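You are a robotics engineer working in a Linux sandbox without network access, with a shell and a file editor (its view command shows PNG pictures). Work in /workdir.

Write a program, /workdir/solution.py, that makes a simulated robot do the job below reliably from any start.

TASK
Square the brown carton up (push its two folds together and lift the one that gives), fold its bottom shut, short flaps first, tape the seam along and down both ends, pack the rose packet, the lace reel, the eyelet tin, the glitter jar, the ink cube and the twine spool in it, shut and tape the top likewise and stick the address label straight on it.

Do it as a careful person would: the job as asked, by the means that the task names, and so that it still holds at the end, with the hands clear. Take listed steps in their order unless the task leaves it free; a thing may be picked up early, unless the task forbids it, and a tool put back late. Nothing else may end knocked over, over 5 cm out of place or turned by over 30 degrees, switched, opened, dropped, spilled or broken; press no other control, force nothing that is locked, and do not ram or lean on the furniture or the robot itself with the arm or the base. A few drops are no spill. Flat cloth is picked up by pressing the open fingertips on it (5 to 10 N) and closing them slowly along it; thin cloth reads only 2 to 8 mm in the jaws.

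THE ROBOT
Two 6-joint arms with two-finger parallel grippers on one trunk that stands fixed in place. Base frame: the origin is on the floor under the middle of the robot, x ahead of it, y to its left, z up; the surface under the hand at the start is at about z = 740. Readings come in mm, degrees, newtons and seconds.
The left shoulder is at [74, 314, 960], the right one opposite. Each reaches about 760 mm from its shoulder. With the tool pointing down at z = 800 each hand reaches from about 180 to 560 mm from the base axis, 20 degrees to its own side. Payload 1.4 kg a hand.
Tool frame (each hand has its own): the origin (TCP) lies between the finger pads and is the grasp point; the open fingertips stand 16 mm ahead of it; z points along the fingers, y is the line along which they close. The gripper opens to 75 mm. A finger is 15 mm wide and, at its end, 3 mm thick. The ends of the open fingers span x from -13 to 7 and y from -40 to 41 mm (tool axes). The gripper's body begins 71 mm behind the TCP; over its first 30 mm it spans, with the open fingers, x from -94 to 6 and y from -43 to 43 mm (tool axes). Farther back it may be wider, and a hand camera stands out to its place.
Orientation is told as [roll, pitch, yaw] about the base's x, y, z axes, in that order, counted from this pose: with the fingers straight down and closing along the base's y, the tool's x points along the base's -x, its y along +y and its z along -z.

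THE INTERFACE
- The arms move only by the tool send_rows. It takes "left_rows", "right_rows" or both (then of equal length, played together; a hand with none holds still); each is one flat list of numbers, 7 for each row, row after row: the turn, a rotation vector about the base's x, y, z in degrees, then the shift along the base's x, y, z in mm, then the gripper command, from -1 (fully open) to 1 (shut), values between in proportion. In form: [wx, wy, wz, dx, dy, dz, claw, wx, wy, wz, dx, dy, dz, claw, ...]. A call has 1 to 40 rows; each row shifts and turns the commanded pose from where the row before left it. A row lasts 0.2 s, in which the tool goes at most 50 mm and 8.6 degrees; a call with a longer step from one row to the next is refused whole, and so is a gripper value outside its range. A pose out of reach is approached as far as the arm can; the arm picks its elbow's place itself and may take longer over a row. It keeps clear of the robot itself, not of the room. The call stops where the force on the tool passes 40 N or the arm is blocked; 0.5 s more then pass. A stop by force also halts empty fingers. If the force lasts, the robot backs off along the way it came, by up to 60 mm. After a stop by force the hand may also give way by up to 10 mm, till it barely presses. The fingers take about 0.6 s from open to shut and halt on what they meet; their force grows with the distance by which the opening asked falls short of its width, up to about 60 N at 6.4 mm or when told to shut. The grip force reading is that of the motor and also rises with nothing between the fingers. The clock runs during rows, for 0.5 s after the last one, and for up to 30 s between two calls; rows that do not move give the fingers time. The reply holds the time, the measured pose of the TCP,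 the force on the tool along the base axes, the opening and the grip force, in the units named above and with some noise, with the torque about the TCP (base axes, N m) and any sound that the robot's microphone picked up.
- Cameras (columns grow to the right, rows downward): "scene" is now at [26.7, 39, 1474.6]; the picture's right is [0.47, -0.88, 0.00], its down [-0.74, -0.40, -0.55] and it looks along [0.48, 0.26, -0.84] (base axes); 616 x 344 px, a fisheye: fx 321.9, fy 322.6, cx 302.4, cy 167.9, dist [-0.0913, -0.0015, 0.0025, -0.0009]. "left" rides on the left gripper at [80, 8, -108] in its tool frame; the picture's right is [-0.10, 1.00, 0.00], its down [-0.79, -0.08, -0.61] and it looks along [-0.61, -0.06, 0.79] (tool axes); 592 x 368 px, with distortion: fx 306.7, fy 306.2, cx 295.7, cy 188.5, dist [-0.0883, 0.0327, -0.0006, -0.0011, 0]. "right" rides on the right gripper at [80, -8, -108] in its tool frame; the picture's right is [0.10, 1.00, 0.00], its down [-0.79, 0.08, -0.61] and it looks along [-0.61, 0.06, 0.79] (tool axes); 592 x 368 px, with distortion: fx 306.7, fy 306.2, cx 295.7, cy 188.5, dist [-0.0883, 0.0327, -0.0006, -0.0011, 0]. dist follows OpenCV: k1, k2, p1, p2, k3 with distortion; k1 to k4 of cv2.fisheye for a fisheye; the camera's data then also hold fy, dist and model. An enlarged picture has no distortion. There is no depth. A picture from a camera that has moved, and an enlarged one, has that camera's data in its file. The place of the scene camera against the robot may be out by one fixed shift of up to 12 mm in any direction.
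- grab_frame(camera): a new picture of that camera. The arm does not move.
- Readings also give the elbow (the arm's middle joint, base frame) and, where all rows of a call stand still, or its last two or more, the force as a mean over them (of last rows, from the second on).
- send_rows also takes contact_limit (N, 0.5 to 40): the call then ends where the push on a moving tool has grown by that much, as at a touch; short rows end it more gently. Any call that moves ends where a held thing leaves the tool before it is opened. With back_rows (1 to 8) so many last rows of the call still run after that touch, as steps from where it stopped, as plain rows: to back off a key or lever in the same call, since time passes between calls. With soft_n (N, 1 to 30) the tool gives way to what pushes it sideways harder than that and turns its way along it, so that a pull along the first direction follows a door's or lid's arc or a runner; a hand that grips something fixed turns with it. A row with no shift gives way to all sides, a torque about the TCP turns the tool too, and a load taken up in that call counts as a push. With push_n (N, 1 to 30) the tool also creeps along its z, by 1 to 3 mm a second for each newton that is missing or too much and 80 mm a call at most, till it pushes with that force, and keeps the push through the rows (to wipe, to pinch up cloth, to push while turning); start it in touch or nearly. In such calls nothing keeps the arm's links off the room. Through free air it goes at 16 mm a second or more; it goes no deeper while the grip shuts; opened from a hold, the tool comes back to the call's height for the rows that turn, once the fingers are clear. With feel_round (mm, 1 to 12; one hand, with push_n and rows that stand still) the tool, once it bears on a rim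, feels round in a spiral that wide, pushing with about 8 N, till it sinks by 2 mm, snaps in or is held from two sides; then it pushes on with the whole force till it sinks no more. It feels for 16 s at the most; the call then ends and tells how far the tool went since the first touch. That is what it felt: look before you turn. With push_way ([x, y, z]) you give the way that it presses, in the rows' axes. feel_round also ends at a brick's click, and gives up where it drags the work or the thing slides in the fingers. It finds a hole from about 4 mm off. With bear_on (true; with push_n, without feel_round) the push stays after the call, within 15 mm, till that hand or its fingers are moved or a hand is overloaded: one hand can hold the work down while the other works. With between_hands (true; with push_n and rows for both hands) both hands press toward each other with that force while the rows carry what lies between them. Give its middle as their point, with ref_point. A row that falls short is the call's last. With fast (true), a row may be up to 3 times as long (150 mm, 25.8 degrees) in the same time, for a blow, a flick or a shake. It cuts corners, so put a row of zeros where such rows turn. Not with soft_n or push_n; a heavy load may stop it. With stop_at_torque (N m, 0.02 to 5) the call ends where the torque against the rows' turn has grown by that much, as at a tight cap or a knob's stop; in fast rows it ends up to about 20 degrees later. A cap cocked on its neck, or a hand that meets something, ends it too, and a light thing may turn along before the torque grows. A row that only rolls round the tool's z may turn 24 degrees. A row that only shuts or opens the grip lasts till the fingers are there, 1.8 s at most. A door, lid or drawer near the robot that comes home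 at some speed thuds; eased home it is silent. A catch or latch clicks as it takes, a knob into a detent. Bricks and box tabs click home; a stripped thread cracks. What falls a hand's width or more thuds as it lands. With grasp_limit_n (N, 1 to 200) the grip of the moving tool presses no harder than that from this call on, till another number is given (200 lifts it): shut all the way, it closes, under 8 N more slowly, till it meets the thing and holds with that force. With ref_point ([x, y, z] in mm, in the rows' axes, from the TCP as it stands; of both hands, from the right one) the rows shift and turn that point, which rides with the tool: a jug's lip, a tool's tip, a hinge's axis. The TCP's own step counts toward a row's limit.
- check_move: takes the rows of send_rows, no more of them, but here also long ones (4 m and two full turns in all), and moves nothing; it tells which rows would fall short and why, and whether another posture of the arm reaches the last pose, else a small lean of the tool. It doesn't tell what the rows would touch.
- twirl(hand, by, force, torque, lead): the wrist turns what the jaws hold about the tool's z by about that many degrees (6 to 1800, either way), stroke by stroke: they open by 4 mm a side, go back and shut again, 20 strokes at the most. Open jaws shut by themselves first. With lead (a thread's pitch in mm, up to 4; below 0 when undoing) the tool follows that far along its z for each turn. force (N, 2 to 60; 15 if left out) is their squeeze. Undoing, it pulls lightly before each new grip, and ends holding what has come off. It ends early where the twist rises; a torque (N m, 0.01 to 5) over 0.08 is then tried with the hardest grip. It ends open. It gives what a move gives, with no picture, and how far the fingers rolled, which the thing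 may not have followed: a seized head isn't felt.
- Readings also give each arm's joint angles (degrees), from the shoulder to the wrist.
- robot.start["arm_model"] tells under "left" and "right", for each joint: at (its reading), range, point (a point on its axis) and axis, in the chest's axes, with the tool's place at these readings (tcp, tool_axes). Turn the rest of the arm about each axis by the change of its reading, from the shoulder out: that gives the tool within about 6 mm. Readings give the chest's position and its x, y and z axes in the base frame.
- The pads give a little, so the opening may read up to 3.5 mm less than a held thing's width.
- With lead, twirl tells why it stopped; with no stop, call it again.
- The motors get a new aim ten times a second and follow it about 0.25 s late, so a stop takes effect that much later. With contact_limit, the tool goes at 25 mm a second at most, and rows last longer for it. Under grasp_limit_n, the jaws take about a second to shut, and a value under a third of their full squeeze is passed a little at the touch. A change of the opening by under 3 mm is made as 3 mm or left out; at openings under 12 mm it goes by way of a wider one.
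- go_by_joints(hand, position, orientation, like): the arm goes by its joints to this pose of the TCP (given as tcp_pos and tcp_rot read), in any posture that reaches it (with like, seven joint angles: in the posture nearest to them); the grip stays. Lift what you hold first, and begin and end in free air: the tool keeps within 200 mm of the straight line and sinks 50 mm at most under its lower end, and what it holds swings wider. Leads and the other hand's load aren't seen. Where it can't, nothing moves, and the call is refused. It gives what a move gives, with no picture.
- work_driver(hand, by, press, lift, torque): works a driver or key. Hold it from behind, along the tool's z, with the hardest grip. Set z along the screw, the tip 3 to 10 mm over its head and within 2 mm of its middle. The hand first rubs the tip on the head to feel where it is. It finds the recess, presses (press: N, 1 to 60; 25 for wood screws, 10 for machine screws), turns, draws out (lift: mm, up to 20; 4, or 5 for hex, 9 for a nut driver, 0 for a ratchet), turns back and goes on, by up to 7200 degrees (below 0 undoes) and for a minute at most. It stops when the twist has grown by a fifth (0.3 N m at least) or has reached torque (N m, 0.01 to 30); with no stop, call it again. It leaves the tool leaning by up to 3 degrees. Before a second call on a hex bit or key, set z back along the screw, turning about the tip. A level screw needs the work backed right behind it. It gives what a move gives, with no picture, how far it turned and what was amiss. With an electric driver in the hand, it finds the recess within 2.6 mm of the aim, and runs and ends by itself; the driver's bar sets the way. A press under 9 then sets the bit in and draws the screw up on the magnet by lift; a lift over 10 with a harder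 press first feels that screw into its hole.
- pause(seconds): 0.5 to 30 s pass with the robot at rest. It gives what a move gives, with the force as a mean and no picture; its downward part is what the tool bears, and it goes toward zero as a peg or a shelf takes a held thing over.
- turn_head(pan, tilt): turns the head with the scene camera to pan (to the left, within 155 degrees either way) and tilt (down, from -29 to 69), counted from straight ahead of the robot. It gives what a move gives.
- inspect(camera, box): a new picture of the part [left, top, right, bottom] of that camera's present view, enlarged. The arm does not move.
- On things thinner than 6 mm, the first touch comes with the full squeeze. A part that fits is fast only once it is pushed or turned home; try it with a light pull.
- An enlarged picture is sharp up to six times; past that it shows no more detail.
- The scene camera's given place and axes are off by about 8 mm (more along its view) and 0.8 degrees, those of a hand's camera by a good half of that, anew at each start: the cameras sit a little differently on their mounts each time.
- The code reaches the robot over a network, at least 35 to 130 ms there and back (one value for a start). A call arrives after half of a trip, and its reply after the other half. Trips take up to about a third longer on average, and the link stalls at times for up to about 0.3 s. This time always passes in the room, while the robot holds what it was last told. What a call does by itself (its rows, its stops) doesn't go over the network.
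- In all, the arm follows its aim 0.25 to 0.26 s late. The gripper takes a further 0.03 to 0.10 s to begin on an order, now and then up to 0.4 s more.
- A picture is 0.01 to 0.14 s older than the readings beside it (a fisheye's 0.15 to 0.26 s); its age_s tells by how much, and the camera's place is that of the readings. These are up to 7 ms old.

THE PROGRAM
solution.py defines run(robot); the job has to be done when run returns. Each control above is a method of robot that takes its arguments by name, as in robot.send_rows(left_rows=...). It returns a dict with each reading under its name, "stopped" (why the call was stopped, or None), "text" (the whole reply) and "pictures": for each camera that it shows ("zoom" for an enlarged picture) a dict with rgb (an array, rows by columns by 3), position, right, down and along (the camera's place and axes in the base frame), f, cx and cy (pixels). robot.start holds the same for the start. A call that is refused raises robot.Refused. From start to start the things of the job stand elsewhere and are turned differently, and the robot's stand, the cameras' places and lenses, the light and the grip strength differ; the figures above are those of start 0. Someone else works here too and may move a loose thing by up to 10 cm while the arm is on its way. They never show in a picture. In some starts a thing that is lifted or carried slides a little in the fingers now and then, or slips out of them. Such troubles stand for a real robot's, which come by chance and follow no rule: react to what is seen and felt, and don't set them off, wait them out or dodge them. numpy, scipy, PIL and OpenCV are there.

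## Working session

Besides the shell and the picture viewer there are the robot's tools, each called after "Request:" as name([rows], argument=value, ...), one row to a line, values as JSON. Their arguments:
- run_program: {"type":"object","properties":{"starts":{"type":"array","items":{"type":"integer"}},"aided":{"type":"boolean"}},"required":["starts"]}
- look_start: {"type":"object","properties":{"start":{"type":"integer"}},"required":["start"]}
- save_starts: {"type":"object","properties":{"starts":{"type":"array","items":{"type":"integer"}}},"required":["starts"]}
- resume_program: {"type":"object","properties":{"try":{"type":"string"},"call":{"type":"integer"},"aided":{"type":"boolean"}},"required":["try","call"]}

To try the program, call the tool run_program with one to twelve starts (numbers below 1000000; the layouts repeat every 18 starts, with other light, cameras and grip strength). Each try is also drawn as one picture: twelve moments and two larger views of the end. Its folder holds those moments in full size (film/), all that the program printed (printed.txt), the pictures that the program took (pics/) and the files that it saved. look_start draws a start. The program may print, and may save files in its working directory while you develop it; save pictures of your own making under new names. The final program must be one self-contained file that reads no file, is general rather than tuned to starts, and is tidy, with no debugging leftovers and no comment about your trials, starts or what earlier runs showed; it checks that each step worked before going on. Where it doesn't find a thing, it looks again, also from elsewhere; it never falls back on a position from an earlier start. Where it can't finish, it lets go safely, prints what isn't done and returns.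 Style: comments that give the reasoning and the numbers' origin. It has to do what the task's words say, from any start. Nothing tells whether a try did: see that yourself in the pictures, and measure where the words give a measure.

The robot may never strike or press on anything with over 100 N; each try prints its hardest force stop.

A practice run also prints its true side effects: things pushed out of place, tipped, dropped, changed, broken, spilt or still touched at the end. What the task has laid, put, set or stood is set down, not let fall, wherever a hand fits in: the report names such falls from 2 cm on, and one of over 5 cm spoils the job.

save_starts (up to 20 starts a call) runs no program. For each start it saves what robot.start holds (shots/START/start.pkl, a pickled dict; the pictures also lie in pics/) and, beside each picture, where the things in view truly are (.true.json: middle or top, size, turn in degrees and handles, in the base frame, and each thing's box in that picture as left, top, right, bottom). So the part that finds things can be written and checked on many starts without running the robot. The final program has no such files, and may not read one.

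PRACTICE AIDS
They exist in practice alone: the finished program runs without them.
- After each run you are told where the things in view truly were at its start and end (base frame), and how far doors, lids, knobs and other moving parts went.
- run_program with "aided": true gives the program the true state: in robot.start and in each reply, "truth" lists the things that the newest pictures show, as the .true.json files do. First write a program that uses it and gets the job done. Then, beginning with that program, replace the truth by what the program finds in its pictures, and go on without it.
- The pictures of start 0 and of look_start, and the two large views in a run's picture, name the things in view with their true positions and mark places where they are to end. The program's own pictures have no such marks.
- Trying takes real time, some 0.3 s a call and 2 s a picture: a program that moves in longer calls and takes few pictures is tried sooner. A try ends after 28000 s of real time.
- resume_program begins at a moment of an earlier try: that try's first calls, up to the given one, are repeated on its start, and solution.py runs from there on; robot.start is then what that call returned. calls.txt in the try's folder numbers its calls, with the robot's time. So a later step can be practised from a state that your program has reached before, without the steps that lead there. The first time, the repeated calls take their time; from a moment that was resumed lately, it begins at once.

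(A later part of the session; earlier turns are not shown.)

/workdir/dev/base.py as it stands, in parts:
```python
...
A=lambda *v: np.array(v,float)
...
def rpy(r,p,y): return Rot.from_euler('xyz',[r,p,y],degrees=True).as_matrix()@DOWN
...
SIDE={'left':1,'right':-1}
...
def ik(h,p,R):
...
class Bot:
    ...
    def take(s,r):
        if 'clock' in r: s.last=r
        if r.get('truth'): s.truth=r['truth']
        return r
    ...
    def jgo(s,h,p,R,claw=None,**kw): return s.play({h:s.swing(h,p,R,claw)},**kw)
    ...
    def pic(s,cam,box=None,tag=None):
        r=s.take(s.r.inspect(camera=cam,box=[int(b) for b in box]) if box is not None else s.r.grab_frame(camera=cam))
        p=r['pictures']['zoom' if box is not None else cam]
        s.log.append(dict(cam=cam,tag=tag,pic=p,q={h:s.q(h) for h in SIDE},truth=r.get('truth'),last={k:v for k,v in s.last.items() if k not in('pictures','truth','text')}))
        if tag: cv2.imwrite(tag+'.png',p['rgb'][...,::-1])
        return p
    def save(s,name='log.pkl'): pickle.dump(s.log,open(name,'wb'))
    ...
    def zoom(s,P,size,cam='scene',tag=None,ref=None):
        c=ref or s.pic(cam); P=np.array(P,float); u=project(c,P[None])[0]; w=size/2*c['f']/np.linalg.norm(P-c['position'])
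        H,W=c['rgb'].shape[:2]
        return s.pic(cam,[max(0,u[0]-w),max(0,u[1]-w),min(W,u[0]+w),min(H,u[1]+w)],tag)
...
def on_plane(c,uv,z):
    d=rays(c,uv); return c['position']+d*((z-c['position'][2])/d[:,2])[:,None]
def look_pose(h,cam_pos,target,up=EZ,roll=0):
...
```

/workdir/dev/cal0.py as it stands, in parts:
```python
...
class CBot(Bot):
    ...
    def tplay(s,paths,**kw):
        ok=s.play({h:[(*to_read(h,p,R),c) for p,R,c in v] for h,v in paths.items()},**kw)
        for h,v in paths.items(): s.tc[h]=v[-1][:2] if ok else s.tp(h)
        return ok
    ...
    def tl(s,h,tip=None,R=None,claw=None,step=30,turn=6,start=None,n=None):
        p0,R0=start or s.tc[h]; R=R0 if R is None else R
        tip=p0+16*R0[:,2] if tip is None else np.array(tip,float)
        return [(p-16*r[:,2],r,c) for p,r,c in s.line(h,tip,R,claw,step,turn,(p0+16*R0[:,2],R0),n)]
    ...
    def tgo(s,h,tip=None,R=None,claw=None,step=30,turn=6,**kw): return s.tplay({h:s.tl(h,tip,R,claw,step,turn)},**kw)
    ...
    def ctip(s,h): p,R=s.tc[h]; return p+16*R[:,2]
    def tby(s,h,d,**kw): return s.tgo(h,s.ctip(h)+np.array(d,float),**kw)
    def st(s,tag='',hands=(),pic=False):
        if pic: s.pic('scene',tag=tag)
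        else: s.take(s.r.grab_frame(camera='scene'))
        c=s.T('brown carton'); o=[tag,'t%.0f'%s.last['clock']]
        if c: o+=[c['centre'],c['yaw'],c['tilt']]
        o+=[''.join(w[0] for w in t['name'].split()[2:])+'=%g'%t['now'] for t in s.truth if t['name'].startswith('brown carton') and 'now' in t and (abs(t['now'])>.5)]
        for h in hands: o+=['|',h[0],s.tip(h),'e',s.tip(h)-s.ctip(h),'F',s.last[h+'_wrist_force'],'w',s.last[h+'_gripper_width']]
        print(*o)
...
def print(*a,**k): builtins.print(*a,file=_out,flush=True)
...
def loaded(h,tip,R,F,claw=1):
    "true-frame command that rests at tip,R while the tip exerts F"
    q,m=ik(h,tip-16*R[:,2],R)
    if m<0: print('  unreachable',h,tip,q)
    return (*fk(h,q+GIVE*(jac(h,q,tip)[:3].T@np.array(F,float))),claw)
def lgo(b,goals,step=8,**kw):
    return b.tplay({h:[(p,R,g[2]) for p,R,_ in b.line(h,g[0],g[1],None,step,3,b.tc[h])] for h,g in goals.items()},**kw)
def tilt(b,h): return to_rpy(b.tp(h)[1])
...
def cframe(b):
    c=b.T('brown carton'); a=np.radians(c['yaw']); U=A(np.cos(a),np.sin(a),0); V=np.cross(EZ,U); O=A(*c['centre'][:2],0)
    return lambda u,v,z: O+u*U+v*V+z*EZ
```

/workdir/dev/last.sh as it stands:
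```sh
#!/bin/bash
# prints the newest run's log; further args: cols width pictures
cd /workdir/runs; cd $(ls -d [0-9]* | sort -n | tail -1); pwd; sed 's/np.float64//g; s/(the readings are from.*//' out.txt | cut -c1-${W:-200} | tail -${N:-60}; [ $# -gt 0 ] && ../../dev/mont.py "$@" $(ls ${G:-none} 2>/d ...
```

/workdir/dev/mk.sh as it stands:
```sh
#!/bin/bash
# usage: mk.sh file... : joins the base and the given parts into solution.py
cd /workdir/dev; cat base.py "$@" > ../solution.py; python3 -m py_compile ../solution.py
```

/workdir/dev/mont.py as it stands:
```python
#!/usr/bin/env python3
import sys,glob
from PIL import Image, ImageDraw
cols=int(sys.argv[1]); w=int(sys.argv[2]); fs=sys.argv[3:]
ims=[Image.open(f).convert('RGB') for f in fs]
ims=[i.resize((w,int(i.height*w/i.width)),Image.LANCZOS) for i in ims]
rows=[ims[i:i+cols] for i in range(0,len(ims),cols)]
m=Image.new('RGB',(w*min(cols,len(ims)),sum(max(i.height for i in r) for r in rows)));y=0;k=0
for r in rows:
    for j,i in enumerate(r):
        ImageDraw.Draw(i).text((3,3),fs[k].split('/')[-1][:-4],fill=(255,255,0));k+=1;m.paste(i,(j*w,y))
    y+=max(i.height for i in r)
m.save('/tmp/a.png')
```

View /workdir/runs/022_start0/film.png

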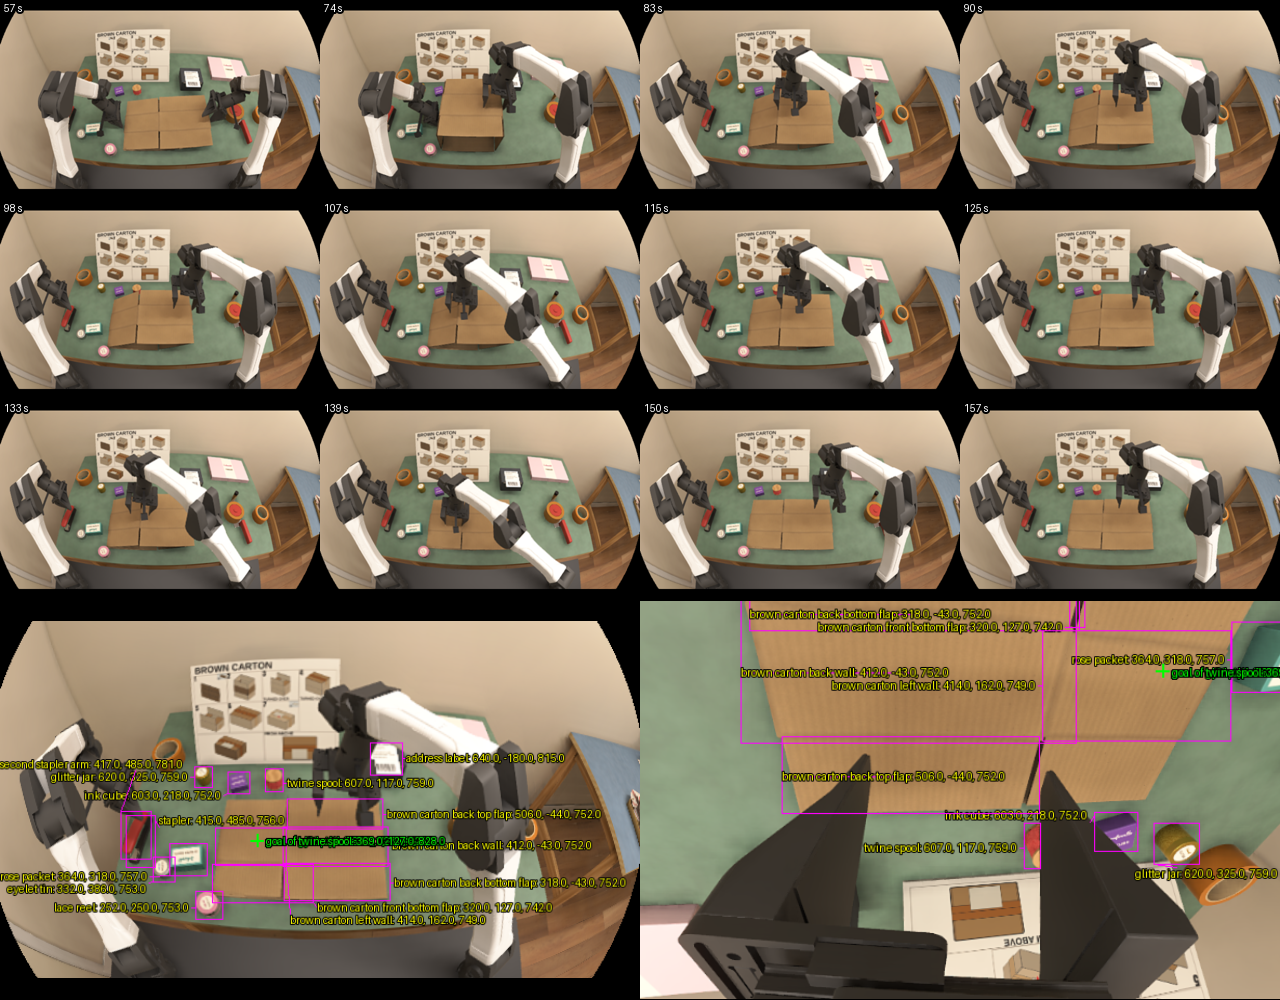

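```bash
cd /workdir/runs/022_start0; head -20 out.txt | cut -c1-250; ls; cat calls.txt | sed -n 48,60p | cut -c1-200; ../../dev/mont.py 2 600 b.png l90.png
```

```text
a t72 [405.0, 50.0, 746.0] -91.0 1 lw=89.2 bw=90.8 rw=89.2 | l [393.8 169.6 738.2] e [0. 0. 0.] F [0.6, 12.4, 17.8] w 0.0 | r [394.  -37.5 915.1] e [0. 0. 0.] F [-4.9, -4.4, -1.3] w 75.0
  stopped: stopped in row 4 (left hand): the force on the tool passed its limit at 40 N (the readings are from after the stop); the commanded pose is now the measured one
b t74 [404.0, 46.0, 746.0] -91.0 2 lw=83.9 bw=96.1 rw=83.9 | l [393.6 167.4 740. ] e [0. 0. 0.] F [-0.7, 2.3, 3.4] w 0.0 | r [393.4 -55.8 915.5] e [0. 0. 0.] F [-3.9, -2.3, -0.9] w 75.0
l90 t76 [406.0, 46.0, 744.0] -90.0 1 lw=91.7 bw=88.3 rw=91.7 | r [397.  -37.8 911. ] e [-3.1  4.6  4.7] F [-4.3, -3.3, 2.8] w 75.0
l105 t81 [414.0, 120.0, 742.0] -90.0 0 bw=150.8 rw=29.2 | r [401.    3.4 902.7] e [0.1 1.8 1.2] F [-6.5, -4.3, -1.8] w 75.0
l120 t83 [414.0, 120.0, 742.0] -90.0 0 bw=150.8 rw=29.2 lw=29.2 | r [402.8  44.8 883.8] e [ 1.2  2.2 -0.7] F [-6.6, -5.4, -2.3] w 75.0
l135 t85 [414.0, 120.0, 742.0] -90.0 0 bw=150.8 lw=29.2 | r [403.1  79.6 860. ] e [0.9 1.8 2.6] F [-4.7, -4.8, -1.2] w 75.0
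l115 t87 [414.0, 120.0, 742.0] -90.0 0 bw=150.8 rw=29.2 | r [401.4  28.1 901.6] e [ 0.1  1.6 -0.7] F [7.0, 5.2, 1.0] w 75.0
l95 t90 [414.0, 120.0, 742.0] -90.0 0 bw=150.8 rw=29.2 | r [399.8 -29.5 915.9] e [-0.6  1.1 -1.7] F [5.9, 4.0, 1.7] w 75.0
l90 t91 [414.0, 120.0, 742.0] -90.0 0 bw=150.8 rw=29.2 | r [399.  -44.6 917. ] e [-1.1  0.8 -1.2] F [4.9, 3.1, 0.6] w 75.0
l70 t93 [414.0, 120.0, 742.0] -90.0 0 bw=150.8 rw=29.2 | r [ 398.4 -100.9  907.2] e [-0.6  2.6 -0.8] F [5.7, 3.1, 1.2] w 75.0
l50 t96 [414.0, 120.0, 742.0] -90.0 0 rw=29.2 bw=150.8 | r [ 399.6 -152.1  877.5] e [ 1.4  2.5 -0.9] F [3.6, 0.5, 0.8] w 75.0
-
l70 t98 [414.0, 120.0, 742.0] -90.0 0 bw=150.8 rw=29.2 | r [400.  -97.1 903. ] e [0.8 1.4 1. ] F [-3.1, -1.1, -1.4] w 75.0
l90 t100 [414.0, 120.0, 742.0] -90.0 0 bw=150.8 rw=29.2 | r [399.1 -40.6 907.7] e [-1.   1.8  1.4] F [-5.3, -3.4, -0.8] w 75.0
l105 t102 [414.0, 120.0, 742.0] -90.0 0 bw=150.8 rw=29.2 | r [399.6   3.5 902. ] e [-1.3  1.9  0.5] F [-7.6, -4.3, -1.5] w 75.0
l120 t104 [414.0, 120.0, 742.0] -90.0 0 bw=150.8 rw=29.2 lw=29.2 | r [403.   44.6 884.1] e [ 1.4  2.  -0.4] F [-7.4, -5.0, -1.7] w 75.0
l135 t106 [414.0, 120.0, 742.0] -90.0 0 bw=150.8 lw=29.2 | r [402.4  80.7 858.6] e [0.2 3.  1.2] F [-4.4, -4.0, -1.4] w 75.0
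  unreachable right [402.6  97.5 843.9] [43.6 76.5 13.8 82.8 82.8 44.1] -1.6649907674834026
  unreachable right [402.7 102.  838. ] [44.  77.2 13.8 82.  82.8 44.4] -2.516541045300926
b.png
calls.txt
film
film.png
l105.png
l115.png
l120.png
l132.png
l135.png
l150.png
l152.png
l155.png
l165.png
l172.png
l50.png
l70.png
l90.png
l95.png
out.txt
pics
printed.txt
solution.py
48 68.8 s send_rows
49 68.9 s grab_frame
50 71.5 s send_rows
51 71.7 s grab_frame
52 72.9 s send_rows
53 74.3 s send_rows
54 74.4 s grab_frame
55 75.7 s send_rows
56 75.8 s grab_frame
57 77.4 s send_rows
58 79.0 s send_rows
59 80.9 s send_rows
60 81.0 s grab_frame
```

```bash
cd /workdir; cat > dev/e12.py <<'E'
def run(robot):
    b=CBot(robot)
    c=b.pic('scene')
    for t in b.truth:
        if 'gun' in t['name'] or 'tape' in t['name']: print(t)
    G=A(440,-412,769)
    for i,cp in enumerate([A(400,-400,1010),A(470,-410,930),A(330,-560,930),A(400,-250,900),A(280,-420,930)]):
        p,R=look_pose('right',cp,G+[[0,0,0],[70,15,0],[40,0,0],[60,0,0],[0,0,0]][i])
        q,m=ik('right',p,R); print(i,p,q,m)
        if m<0 or (p+16*R[:,2])[2]<815: continue
        b.jgo('right',p,R,-1); c=b.pic('right',tag=f'g{i}')
        b.zoom(A(520,-395,769),170,'right',f'z{i}',c)
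    for t in b.truth:
        if 'gun' in t['name'] or 'tape' in t['name']: print(t)
    b.save()
E
dev/mk.sh cal0.py e12.py; ls runs/00[2-5]_start0/*.png | head -50; python3 - <<'E'
import json
for t in json.load(open('/workdir/shots/0/pics/000_scene.true.json')) if True else []:
    print(t) if isinstance(t,dict) and ('gun' in t['name'] or 'tape' in t['name']) else None
E
```

```text
runs/002_start0/film.png
runs/003_start0/film.png
runs/004_start0/film.png
runs/004_start0/gun0.png
runs/004_start0/gunz0.png
runs/004_start0/gunz5.png
runs/004_start0/gunz6.png
runs/004_start0/label.png
runs/004_start0/left0.png
runs/004_start0/left1.png
runs/004_start0/left10.png
runs/004_start0/left11.png
runs/004_start0/left12.png
runs/004_start0/left13.png
runs/004_start0/left2.png
runs/004_start0/left3.png
runs/004_start0/left4.png
runs/004_start0/left5.png
runs/004_start0/left6.png
runs/004_start0/left7.png
runs/004_start0/left8.png
runs/004_start0/left9.png
runs/004_start0/right0.png
runs/004_start0/right1.png
runs/004_start0/right10.png
runs/004_start0/right11.png
runs/004_start0/right12.png
runs/004_start0/right13.png
runs/004_start0/right2.png
runs/004_start0/right3.png
runs/004_start0/right4.png
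runs/004_start0/right5.png
runs/004_start0/right6.png
runs/004_start0/right7.png
runs/004_start0/right8.png
runs/004_start0/right9.png
runs/004_start0/scene.png
runs/005_start0/a.png
runs/005_start0/b4.png
runs/005_start0/c10.png
runs/005_start0/c100.png
runs/005_start0/c25.png
runs/005_start0/c45.png
runs/005_start0/c70.png
runs/005_start0/c90.png
runs/005_start0/d.png
runs/005_start0/e.png
runs/005_start0/film.png
runs/005_start0/g0.png
runs/005_start0/g1.png
```

Request:
resume_program(try="005_start0", call=2, aided=true)

```text
start 0: the program ran to its end; ended at 9 s after 4 calls; force stops 0; side effects: none; picture: runs/023_start0/film.png
truly, at the start (base frame, mm): brown carton middle [405.0, 35.0, 742.0], turned -90.0 degrees; rose packet middle [387.0, 220.0, 757.0], turned 75.0 degrees; brown carton inside top [360.0, 35.0, 828.0], turned -90.0 degrees; lace reel middle [267.0, 219.0, 753.0], turned 16.0 degrees; eyelet tin middle [332.0, 386.0, 753.0], turned 11.0 degrees; glitter jar middle [620.0, 325.0, 759.0], turned 45.0 degrees; ink cube middle [603.0, 218.0, 752.0], turned 109.0 degrees; twine spool middle [607.0, 117.0, 759.0], turned -140.0 degrees; address label middle [640.0, -180.0, 815.0], turned -90.0 degrees; brown carton back bottom flap middle [311.0, -135.0, 752.0], turned to 0.0 degrees (shut 90.0, open 0.0); brown carton front bottom flap middle [311.0, 35.0, 742.0], turned to 0.0 degrees (shut 90.0, open 0.0); brown carton left bottom flap middle [315.0, 70.0, 749.0], turned to 0.0 degrees (shut 90.0, open 0.0); brown carton back wall middle [405.0, -135.0, 752.0], turned to 178.0 degrees (shut 90.0, open 0.0); brown carton left wall middle [405.0, 70.0, 749.0], turned to 2.0 degrees (shut 90.0, open 0.0);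 brown carton back top flap middle [499.0, -135.0, 752.0], turned to 0.0 degrees (shut 90.0, open 0.0); second stapler arm middle [417.0, 485.0, 781.0], turned to -0.0 degrees (shut 0.0, open 9.0)
truly, at the end (base frame, mm): brown carton middle [405.0, 35.0, 742.0], turned -90.0 degrees; rose packet middle [387.0, 220.0, 757.0], turned 75.0 degrees; brown carton inside top [360.0, 35.0, 828.0], turned -90.0 degrees; lace reel middle [267.0, 219.0, 753.0], turned 16.0 degrees; eyelet tin middle [332.0, 386.0, 753.0], turned 11.0 degrees; glitter jar middle [620.0, 325.0, 759.0], turned 45.0 degrees; ink cube middle [603.0, 218.0, 752.0], turned 109.0 degrees; twine spool middle [607.0, 117.0, 759.0], turned -140.0 degrees; address label middle [640.0, -180.0, 815.0], turned -90.0 degrees; red tape gun middle [419.0, -416.0, 769.0], turned 10.0 degrees; parcel tape roll middle [435.0, -590.0, 764.0], turned -90.0 degrees; brown carton right wall middle [405.0, -170.0, 745.0], turned to 2.0 degrees (shut 90.0, open 0.0); brown carton right top flap middle [495.0, -170.0, 745.0], turned to -0.0 degrees (shut 90.0, open 0.0); brown carton back wall middle [405.0, -135.0, 752.0], turned to 178.0 degrees (shut 90.0, open 0.0); brown carton back bottom flap middle [311.0, -135.0, 752.0], turned to 0.0 degrees (shut 90.0, open 0.0); brown carton back top flap middle [499.0, -135.0, 752.0], turned to 0.0 degrees (shut 90.0, open 0.0)
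truly, parts that move: brown carton back bottom flap turns from 90 (shut) to 0 (open) degrees: 0 at the start, 0 to 0 on the way, 0 at the end; brown carton front bottom flap turns from 90 (shut) to 0 (open) degrees: 0 at the start, 0 to 0 on the way, 0 at the end; brown carton left bottom flap turns from 90 (shut) to 0 (open) degrees: 0 at the start, 0 to 0 on the way, 0 at the end; brown carton back wall turns from 90 (shut) to 0 (open) degrees: 178 at the start, 178 to 178 on the way, 178 at the end; brown carton left wall turns from 90 (shut) to 0 (open) degrees: 2 at the start, 2 to 2 on the way, 2 at the end; brown carton back top flap turns from 90 (shut) to 0 (open) degrees: 0 at the start, 0 to 0 on the way, 0 at the end; second stapler arm turns from 0 (shut) to 9 (open) degrees: -0 at the start, -0 to -0 on the way, -0 at the end; brown carton right wall turns from 90 (shut) to 0 (open) degrees: 2 at the start, 2 to 2 on the way, 2 at the end
```

```bash
cd /workdir; W=400 G='g?.png z?.png' dev/last.sh 3 520
```

```text
/workdir/runs/023_start0
{'name': 'parcel tape roll', 'centre': [435.0, -590.0, 764.0], 'size': [104.0, 104.0, 48.0], 'yaw': -90.0, 'tilt': 0, 'foot_top_z': [740.0, 788.0]}
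{'name': 'red tape gun', 'centre': [419.0, -416.0, 769.0], 'size': [307.0, 125.0, 58.0], 'yaw': 10.0, 'tilt': 0, 'foot_top_z': [740.0, 798.0], 'handles': [[330.0, -449.0, 769.0]]}
0 [ 419.8 -405.9  877. ] [-16.9  77.8  13.8 116.2  90.2   5.3] -28.23361745089055
1 [ 500.1 -399.   799.2] [-13.9  86.2  13.8 105.2  86.3  -2.1] -28.928060457073514
2 [ 404.2 -484.1  847.1] [-35.7  71.2  33.1 102.7  62.  -44. ] -14.686973468914061
3 [ 456.4 -344.3  822.2] [  3.   53.1  68.6  69.6 122.4  41. ] 18.39758708730386
4 [ 373.3 -414.4  833. ] [-27.   29.  103.5  46.1  74.1  -7.5] 41.86591896769538
{'name': 'red tape gun', 'centre': [419.0, -416.0, 769.0], 'size': [307.0, 125.0, 58.0], 'yaw': 10.0, 'tilt': 0, 'foot_top_z': [740.0, 798.0], 'handles': [[330.0, -449.0, 769.0]]}
{'name': 'parcel tape roll', 'centre': [435.0, -590.0, 764.0], 'size': [104.0, 104.0, 48.0], 'yaw': -90.0, 'tilt': 0, 'foot_top_z': [740.0, 788.0]}
```

View /tmp/a.png

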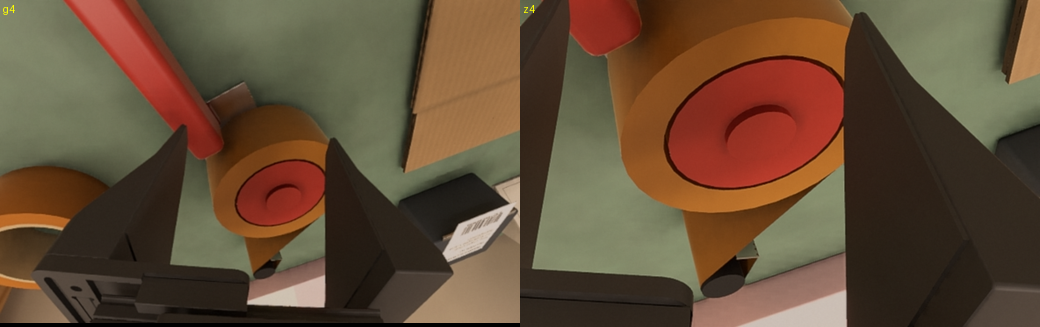

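```bash
cd /workdir/runs/004_start0; ../../dev/mont.py 2 700 gun0.png gunz0.png gunz5.png gunz6.png; python3 -c "
from PIL import Image
for f in ['gun0','gunz0','gunz5','gunz6']: print(Image.open(f+'.png').size)"
```

```text
(592, 368)
(592, 373)
(616, 616)
(616, 616)
```

View /tmp/a.png

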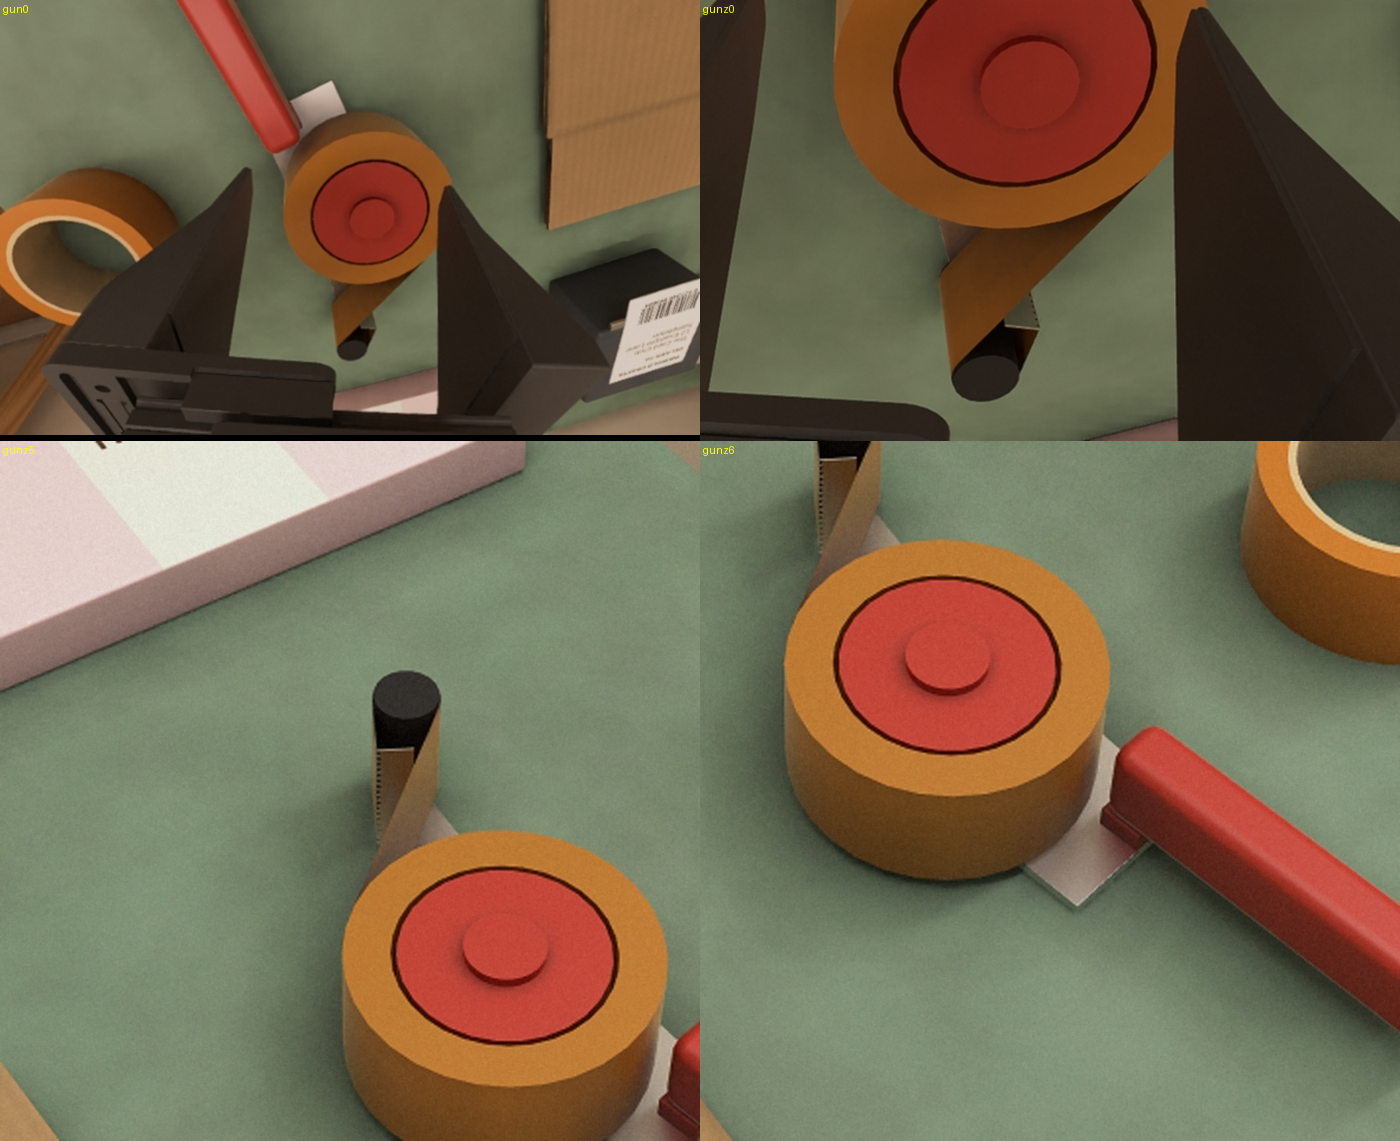

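```bash
cd /workdir; cat > /tmp/g.py <<'E'
exec(open('/workdir/dev/base.py').read())
L=pickle.load(open('/workdir/runs/004_start0/log.pkl','rb'))
D={l['tag']:l['pic'] for l in L if l['tag']}
def show(tag,pts,off,s):
    c=D[tag]
    for n,(u,v,z) in pts.items():
        print(tag,n,on_plane(c,[((u-off[0])/s,(v-off[1])/s)],z)[0])
show('gun0',dict(roll=(370,212,792),roller=(352,349,792),h1=(283,143,781),h0=(203,5,781),hl=(262,135,781),hr=(293,120,781),pl=(332,81,743),pl2=(291,100,743)),(0,0),700/592)
show('gunz0',dict(roll=(1025,72,792),roller=(985,377,792),rl=(951,377,792),rr=(1019,377,792),b0=(1005,326,792),b1=(1039,326,792),rollL=(834,70,792)),(700,0),700/592)
show('gunz5',dict(roll=(505,955,792),roller=(406,695,792),rl=(373,697,792),rr=(440,695,792),b0=(414,748,792),b1=(376,750,792),rollL=(343,960,792),rollR=(667,960,792)),(0,441),700/616)
show('gunz6',dict(roll=(947,665,792),h1=(1140,745,781),h0=(1395,935,781),hA=(1160,730,781),hB=(1398,905,781),hC=(1120,760,781),hD=(1395,965,781),pl=(1076,906,743),pl2=(1024,865,743),pl3=(1150,848,743)),(700,441),700/616)
E
python3 /tmp/g.py
```

```text
gun0 roll [ 450.3 -401.7  792. ]
gun0 roller [ 572.8 -444.5  792. ]
gun0 h1 [ 394.5 -439.8  781. ]
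gun0 h0 [ 316.8 -453.3  781. ]
gun0 hl [ 386.4 -449.6  781. ]
gun0 hr [ 383.4 -429.9  781. ]
gun0 pl [ 376.2 -400.4  743. ]
gun0 pl2 [ 380.3 -429.6  743. ]
gunz0 roll [ 451.7 -402.   792. ]
gunz0 roller [ 574.7 -445.2  792. ]
gunz0 rl [ 569.2 -456.9  792. ]
gunz0 rr [ 580.2 -433.3  792. ]
gunz0 b0 [ 551.4 -431.9  792. ]
gunz0 b1 [ 556.5 -420.3  792. ]
gunz0 rollL [ 433.1 -453.2  792. ]
gunz5 roll [ 436.9 -397.6  792. ]
gunz5 roller [ 552.6 -439.8  792. ]
gunz5 rl [ 558.7 -429.4  792. ]
gunz5 rr [ 545.6 -449.9  792. ]
gunz5 b0 [ 529.9 -427.   792. ]
gunz5 b1 [ 536.9 -415.3  792. ]
gunz5 rollL [ 466.2 -352.   792. ]
gunz5 rollR [ 404.3 -440.6  792. ]
gunz6 roll [ 436.8 -397.3  792. ]
gunz6 h1 [ 380.  -435.1  781. ]
gunz6 h0 [ 277.8 -453.7  781. ]
gunz6 hA [ 380.9 -444.5  781. ]
gunz6 hB [ 285.3 -462.1  781. ]
gunz6 hC [ 379.1 -425.8  781. ]
gunz6 hD [ 269.8 -446.2  781. ]
gunz6 pl [ 360.3 -396.1  743. ]
gunz6 pl2 [ 382.9 -391.9  743. ]
gunz6 pl3 [ 363.9 -431.1  743. ]
```

```bash
cd /workdir
cat > dev/e13.py <<'E'
def run(robot):
    b=CBot(robot); b.st('a',SIDE); P=cframe(b)
    def to(th,F,ro,u=None,dz=0,tag=None):
        a=np.radians(th); RR=rpy(ro,0,0); oR=-39*RR[:,1]+3*RR[:,0]
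        tip=P((120+170*np.cos(a) if u is None else u)-28,-5,747+170*np.sin(a)+dz)+oR
        lgo(b,{'right':loaded('right',tip,RR,A(0,.1*F,-F),-1)},step=6); b.st(tag or f'l{th}',['right'],True)
    to(90,8,40)
    b.tgo('left',b.tip('left')*[1,1,0]+[0,25,765],step=5); b.tby('left',[0,100,120]); b.st('b',SIDE,True)
    to(100,8,38); to(110,8,36); to(120,6,33); to(128,4,28)
    u=120+170*np.cos(np.radians(128))
    for th,ro in ((136,22),(145,15),(153,10)): to(th,2,ro,u)
    for th,ro in ((145,15),(130,25),(110,35)): to(th,0,ro,u,tag=f'r{th}')
    b.tby('right',[0,0,30],step=5); b.st('c',[],True)
    b.take(robot.pause(seconds=10)); b.st('d')
E
dev/mk.sh cal0.py e13.py
```

```text
(no output)
```

Request:
resume_program(try="021_start0", call=50, aided=true)

```text
start 0: the program ran to its end; ended at 107 s after 30 calls; force stops 0; side effects: none; picture: runs/024_start0/film.png
truly, at the start (base frame, mm): brown carton middle [405.0, 35.0, 742.0], turned -90.0 degrees; rose packet middle [387.0, 220.0, 757.0], turned 75.0 degrees; brown carton inside top [360.0, 35.0, 828.0], turned -90.0 degrees; lace reel middle [267.0, 219.0, 753.0], turned 16.0 degrees; eyelet tin middle [332.0, 386.0, 753.0], turned 11.0 degrees; glitter jar middle [620.0, 325.0, 759.0], turned 45.0 degrees; ink cube middle [603.0, 218.0, 752.0], turned 109.0 degrees; twine spool middle [607.0, 117.0, 759.0], turned -140.0 degrees; address label middle [640.0, -180.0, 815.0], turned -90.0 degrees; brown carton back bottom flap middle [311.0, -135.0, 752.0], turned to 0.0 degrees (shut 90.0, open 0.0); brown carton front bottom flap middle [311.0, 35.0, 742.0], turned to 0.0 degrees (shut 90.0, open 0.0); brown carton left bottom flap middle [315.0, 70.0, 749.0], turned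 to 0.0 degrees (shut 90.0, open 0.0); brown carton back wall middle [405.0, -135.0, 752.0], turned to 178.0 degrees (shut 90.0, open 0.0); brown carton left wall middle [405.0, 70.0, 749.0], turned to 2.0 degrees (shut 90.0, open 0.0); brown carton back top flap middle [499.0, -135.0, 752.0], turned to 0.0 degrees (shut 90.0, open 0.0); second stapler arm middle [417.0, 485.0, 781.0], turned to -0.0 degrees (shut 0.0, open 9.0)
truly, at the end (base frame, mm): brown carton middle [399.0, 274.0, 759.0], turned -88.0 degrees; rose packet middle [346.0, 436.0, 757.0], turned 99.0 degrees; brown carton inside top [354.0, 260.0, 845.0], turned -88.0 degrees; lace reel middle [244.0, 337.0, 753.0], turned 29.0 degrees; eyelet tin middle [312.0, 500.0, 753.0], turned 12.0 degrees; glitter jar middle [620.0, 325.0, 759.0], turned 45.0 degrees; ink cube middle [603.0, 218.0, 752.0], turned 109.0 degrees; twine spool middle [607.0, 117.0, 759.0], turned -140.0 degrees; address label middle [640.0, -180.0, 815.0], turned -90.0 degrees; brown carton left wall middle [397.0, 307.0, 783.0], turned to 10.1 degrees (shut 90.0, open 0.0); brown carton left bottom flap middle [308.0, 304.0, 784.0], turned to -1.1 degrees (shut 90.0, open 0.0); brown carton left top flap middle [487.0, 310.0, 784.0], turned to -1.1 degrees (shut 90.0, open 0.0); brown carton front bottom flap middle [305.0, 270.0, 760.0], turned to 1.2 degrees (shut 90.0, open 0.0); brown carton front top flap middle [492.0, 276.0, 760.0], turned to 1.1 degrees (shut 90.0, open 0.0); brown carton back wall middle [404.0, 103.0, 768.0], turned to 169.9 degrees (shut 90.0, open 0.0); brown carton back bottom flap middle [310.0, 100.0, 768.0], turned to 0.0 degrees (shut 90.0, open 0.0)
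truly, parts that move: brown carton back bottom flap turns from 90 (shut) to 0 (open) degrees: 0 at the start, 0 to 0 on the way, 0 at the end; brown carton front bottom flap turns from 90 (shut) to 0 (open) degrees: 0 at the start, -0.1 to 1.2 on the way, 1.2 at the end; brown carton left bottom flap turns from 90 (shut) to 0 (open) degrees: 0 at the start, -1.5 to 0 on the way, -1.1 at the end; brown carton back wall turns from 90 (shut) to 0 (open) degrees: 178 at the start, 90.8 to 178 on the way, 169.9 at the end; brown carton left wall turns from 90 (shut) to 0 (open) degrees: 2 at the start, 2 to 89.2 on the way, 10.1 at the end; brown carton back top flap turns from 90 (shut) to 0 (open) degrees: 0 at the start, 0 to 0.1 on the way, 0.1 at the end; second stapler arm turns from 0 (shut) to 9 (open) degrees: -0 at the start, -0 to -0 on the way, -0 at the end; brown carton right wall turns from 90 (shut) to 0 (open) degrees: 88.9 at the start, 2 to 89.2 on the way, 10.1 at the end
```

```bash
cd /workdir; W=200 G='b.png l120.png l153.png c.png' dev/last.sh 2 600
```

```text
/workdir/runs/024_start0
a t72 [405.0, 50.0, 746.0] -91.0 1 lw=89.2 bw=90.8 rw=89.2 | l [393.8 169.6 738.2] e [0. 0. 0.] F [0.6, 12.4, 17.8] w 0.0 | r [394.  -37.5 915.1] e [0. 0. 0.] F [-4.9, -4.4, -1.3] w 75.0
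l90 t75 [406.0, 51.0, 743.0] -90.0 0 rw=79.1 lw=79.1 bw=100.9 | r [394.8 -69.6 890.4] e [-2.3 10.4  8.8] F [0.8, -1.8, 8.0] w 75.0
b t79 [403.0, 104.0, 754.0] -92.0 6 rw=52.5 bw=127.5 lw=52.5 | l [396.2 294.7 875.7] e [ 2.4  0.2 -9.3] F [-4.9, -2.7, 0.4] w 0.0 | r [397.1 -73.8 885.8] e [-0.   6.2  4.2] F [-0.5, -0.1, 1.2] w 75.0
l100 t81 [400.0, 133.0, 754.0] -91.0 6 rw=51.9 bw=128.1 lw=51.9 | r [398.2 -45.3 883.5] e [0.6 6.  3.2] F [1.6, -0.5, 1.2] w 75.0
l110 t82 [401.0, 161.0, 753.0] -90.0 6 rw=50.9 bw=129.1 lw=50.9 | r [400.6 -17.8 875.8] e [2.7 5.7 1.8] F [-1.8, -1.4, 0.6] w 75.0
l120 t84 [397.0, 193.0, 753.0] -89.0 6 rw=48.6 bw=131.4 lw=48.6 | r [398.1  10.6 868.9] e [0.2 6.2 3. ] F [-2.7, -3.2, 1.5] w 75.0
l128 t86 [396.0, 231.0, 757.0] -87.0 6 rw=39.7 lw=39.7 bw=140.3 | r [398.6  33.2 862.2] e [0.7 8.6 3.8] F [-5.8, -3.8, -1.0] w 75.0
l136 t87 [396.0, 250.0, 763.0] -87.0 8 rw=28 bw=152 lw=28 lbf=-0.7 | r [397.6  35.  853.3] e [ 0.1 10.   4.5] F [-5.5, -3.7, 0.4] w 75.0
l145 t88 [399.0, 266.0, 773.0] -86.0 12 rw=9.9 bw=170.1 lw=9.9 lbf=-1.3 | r [397.7  33.3 837.4] e [-0.   9.3  4.4] F [-2.8, -5.5, 0.9] w 75.0
l153 t90 [400.0, 277.0, 775.0] -86.0 13 rw=2 bw=178 lw=2 lbf=-1.5 | r [397.4  38.8 824.5] e [-0.3 15.2  8.3] F [-3.0, -4.4, 2.1] w 75.0
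r145 t91 [398.0, 274.0, 753.0] -87.0 5 rw=24 bw=156 lw=24 lbf=-1.2 | r [398.5  32.6 836.6] e [1.3 7.5 2.2] F [4.9, 4.2, -1.0] w 75.0
r130 t93 [399.0, 274.0, 759.0] -88.0 8 lw=10.1 bw=169.9 lbf=-1.1 rw=10.1 ltf=-1.1 fbf=1.2 | r [397.7  33.9 863.2] e [0.5 6.4 2.5] F [3.3, 1.2, -0.2] w 75.0
r110 t94 [399.0, 274.0, 759.0] -88.0 8 lw=10.1 lbf=-1.1 ltf=-1.1 bw=169.9 rw=10.1 fbf=1.2 | r [398.   37.  885.3] e [0.8 6.2 0.9] F [4.3, 3.2, -0.8] w 75.0
c t96 [399.0, 274.0, 759.0] -88.0 8 lw=10.1 lbf=-1.1 ltf=-1.1 fbf=1.2 bw=169.9 rw=10.1
d t107 [399.0, 274.0, 759.0] -88.0 8 lw=10.1 lbf=-1.1 ltf=-1.1 fbf=1.2 bw=169.9 rw=10.1
```

View /tmp/a.png

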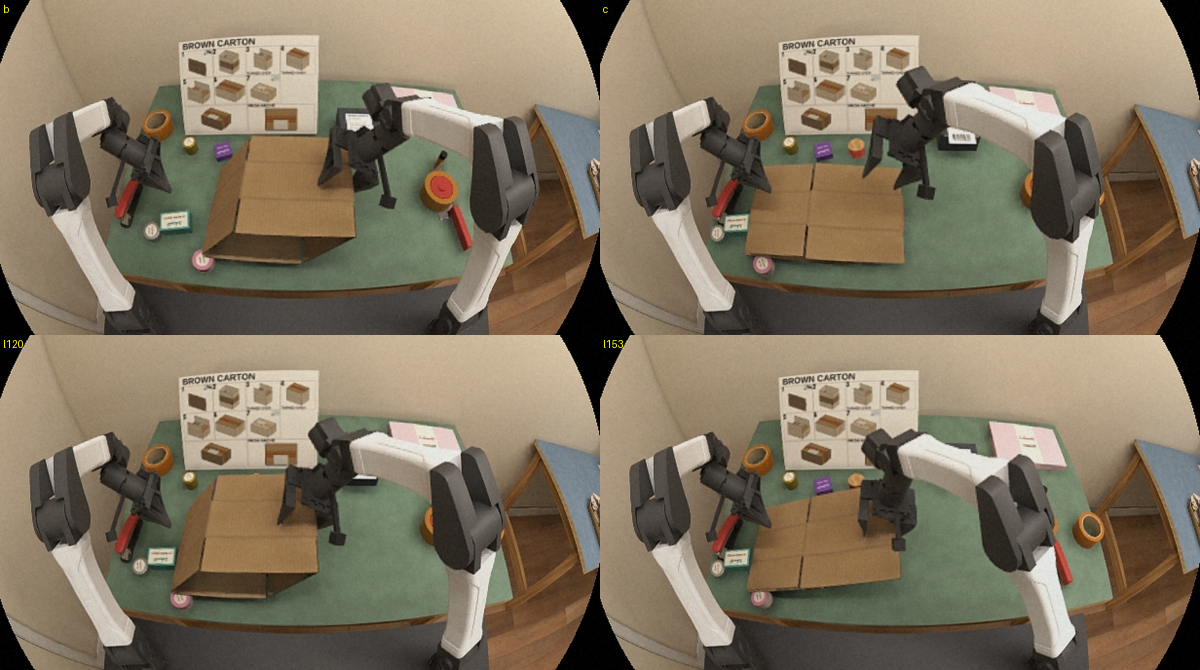

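```bash
cd /workdir; cat > dev/e13.py <<'E'
def run(robot):
    b=CBot(robot); b.st('a',SIDE); P=cframe(b); print(tilt(b,'left'),tilt(b,'right'))
    A0=b.tip('left')*[1,1,0]+[0,0,746]
    def to(th,ro,lr=None,dz=0,tag=None,du=0):
        a=np.radians(th); RR=rpy(ro,0,0); oR=39*RR[:,1]+3*RR[:,0]
        up=P(120-70+du,-5,746+172*np.sin(a)+dz)
        g={'right':b.tl('right',up-39*RR[:,1]+3*RR[:,0],RR,step=6,turn=3)}
        if lr is not None: g['left']=b.tl('left',A0+[0,172*np.cos(a),0],rpy(lr,0,0),step=6,turn=3)
        b.tplay(g); b.st(tag or f'l{th}',g,True)
    to(91,12,-40,3)
    to(100,12,-45,2); to(110,12,-52); to(120,12,-58,-2)
    b.tby('left',[0,30,5],step=6); b.st('b',SIDE,True); b.tgo('left',b.ctip('left')+[0,160,170],rpy(-20,0,0))
    for th,ro in ((130,8),(140,5),(150,0),(160,0),(168,0)): to(th,ro)
    for th in (160,150,135,120,100): to(th,0,tag=f'r{th}')
    b.tby('right',[0,0,30],step=5); b.st('c',[],True)
    b.take(robot.pause(seconds=10)); b.st('d')
E
dev/mk.sh cal0.py e13.py
```

```text
(no output)
```

Request:
resume_program(try="021_start0", call=50, aided=true)

```text
start 0: the program ran to its end; ended at 115 s after 36 calls; force stops 6, the hardest at 49 N; side effects: none; picture: runs/025_start0/film.png
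truly, at the start (base frame, mm): brown carton middle [405.0, 35.0, 742.0], turned -90.0 degrees; rose packet middle [387.0, 220.0, 757.0], turned 75.0 degrees; brown carton inside top [360.0, 35.0, 828.0], turned -90.0 degrees; lace reel middle [267.0, 219.0, 753.0], turned 16.0 degrees; eyelet tin middle [332.0, 386.0, 753.0], turned 11.0 degrees; glitter jar middle [620.0, 325.0, 759.0], turned 45.0 degrees; ink cube middle [603.0, 218.0, 752.0], turned 109.0 degrees; twine spool middle [607.0, 117.0, 759.0], turned -140.0 degrees; address label middle [640.0, -180.0, 815.0], turned -90.0 degrees; brown carton back bottom flap middle [311.0, -135.0, 752.0], turned to 0.0 degrees (shut 90.0, open 0.0); brown carton front bottom flap middle [311.0, 35.0, 742.0], turned to 0.0 degrees (shut 90.0, open 0.0); brown carton left bottom flap middle [315.0, 70.0, 749.0], turned to 0.0 degrees (shut 90.0, open 0.0); brown carton back wall middle [405.0, -135.0, 752.0], turned to 178.0 degrees (shut 90.0, open 0.0); brown carton left wall middle [405.0, 70.0, 749.0], turned to 2.0 degrees (shut 90.0, open 0.0); brown carton back top flap middle [499.0, -135.0, 752.0], turned to 0.0 degrees (shut 90.0, open 0.0); second stapler arm middle [417.0, 485.0, 781.0], turned to -0.0 degrees (shut 0.0, open 9.0)
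truly, at the end (base frame, mm): brown carton middle [410.0, -51.0, 742.0], turned -92.0 degrees; rose packet middle [364.0, 318.0, 757.0], turned 100.0 degrees; lace reel middle [267.0, 219.0, 753.0], turned 16.0 degrees; eyelet tin middle [332.0, 386.0, 753.0], turned 11.0 degrees; glitter jar middle [620.0, 325.0, 759.0], turned 45.0 degrees; ink cube middle [603.0, 218.0, 752.0], turned 109.0 degrees; twine spool middle [607.0, 117.0, 759.0], turned -140.0 degrees; address label middle [640.0, -180.0, 815.0], turned -90.0 degrees; brown carton back wall middle [410.0, -40.0, 915.0], turned to 86.4 degrees (shut 90.0, open 0.0); brown carton back bottom flap middle [317.0, -37.0, 915.0], turned to 0.0 degrees (shut 90.0, open 0.0); brown carton back top flap middle [504.0, -44.0, 915.0], turned to 0.0 degrees (shut 90.0, open 0.0); brown carton left wall middle [415.0, 76.0, 828.0], turned to 93.6 degrees (shut 90.0, open 0.0); brown carton right wall middle [406.0, -167.0, 829.0], turned to 93.6 degrees (shut 90.0, open 0.0); brown carton left bottom flap middle [325.0, 79.0, 828.0], turned to -0.1 degrees (shut 90.0, open 0.0); brown carton right bottom flap middle [316.0, -164.0, 828.0], turned to -0.0 degrees (shut 90.0, open 0.0); second stapler arm middle [417.0, 485.0, 781.0], turned to -0.0 degrees (shut 0.0, open 9.0)
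truly, parts that move: brown carton back bottom flap turns from 90 (shut) to 0 (open) degrees: 0 at the start, 0 to 0 on the way, 0 at the end; brown carton front bottom flap turns from 90 (shut) to 0 (open) degrees: 0 at the start, -0.1 to 0 on the way, 0 at the end; brown carton left bottom flap turns from 90 (shut) to 0 (open) degrees: 0 at the start, -0.1 to 0 on the way, -0.1 at the end; brown carton back wall turns from 90 (shut) to 0 (open) degrees: 178 at the start, 45 to 178 on the way, 86.4 at the end; brown carton left wall turns from 90 (shut) to 0 (open) degrees: 2 at the start, 2 to 135 on the way, 93.6 at the end; brown carton back top flap turns from 90 (shut) to 0 (open) degrees: 0 at the start, 0 to 0 on the way, 0 at the end; second stapler arm turns from 0 (shut) to 9 (open) degrees: -0 at the start, -0 to -0 on the way, -0 at the end; brown carton right wall turns from 90 (shut) to 0 (open) degrees: 88.9 at the start, 88.9 to 135 on the way, 93.6 at the end
```

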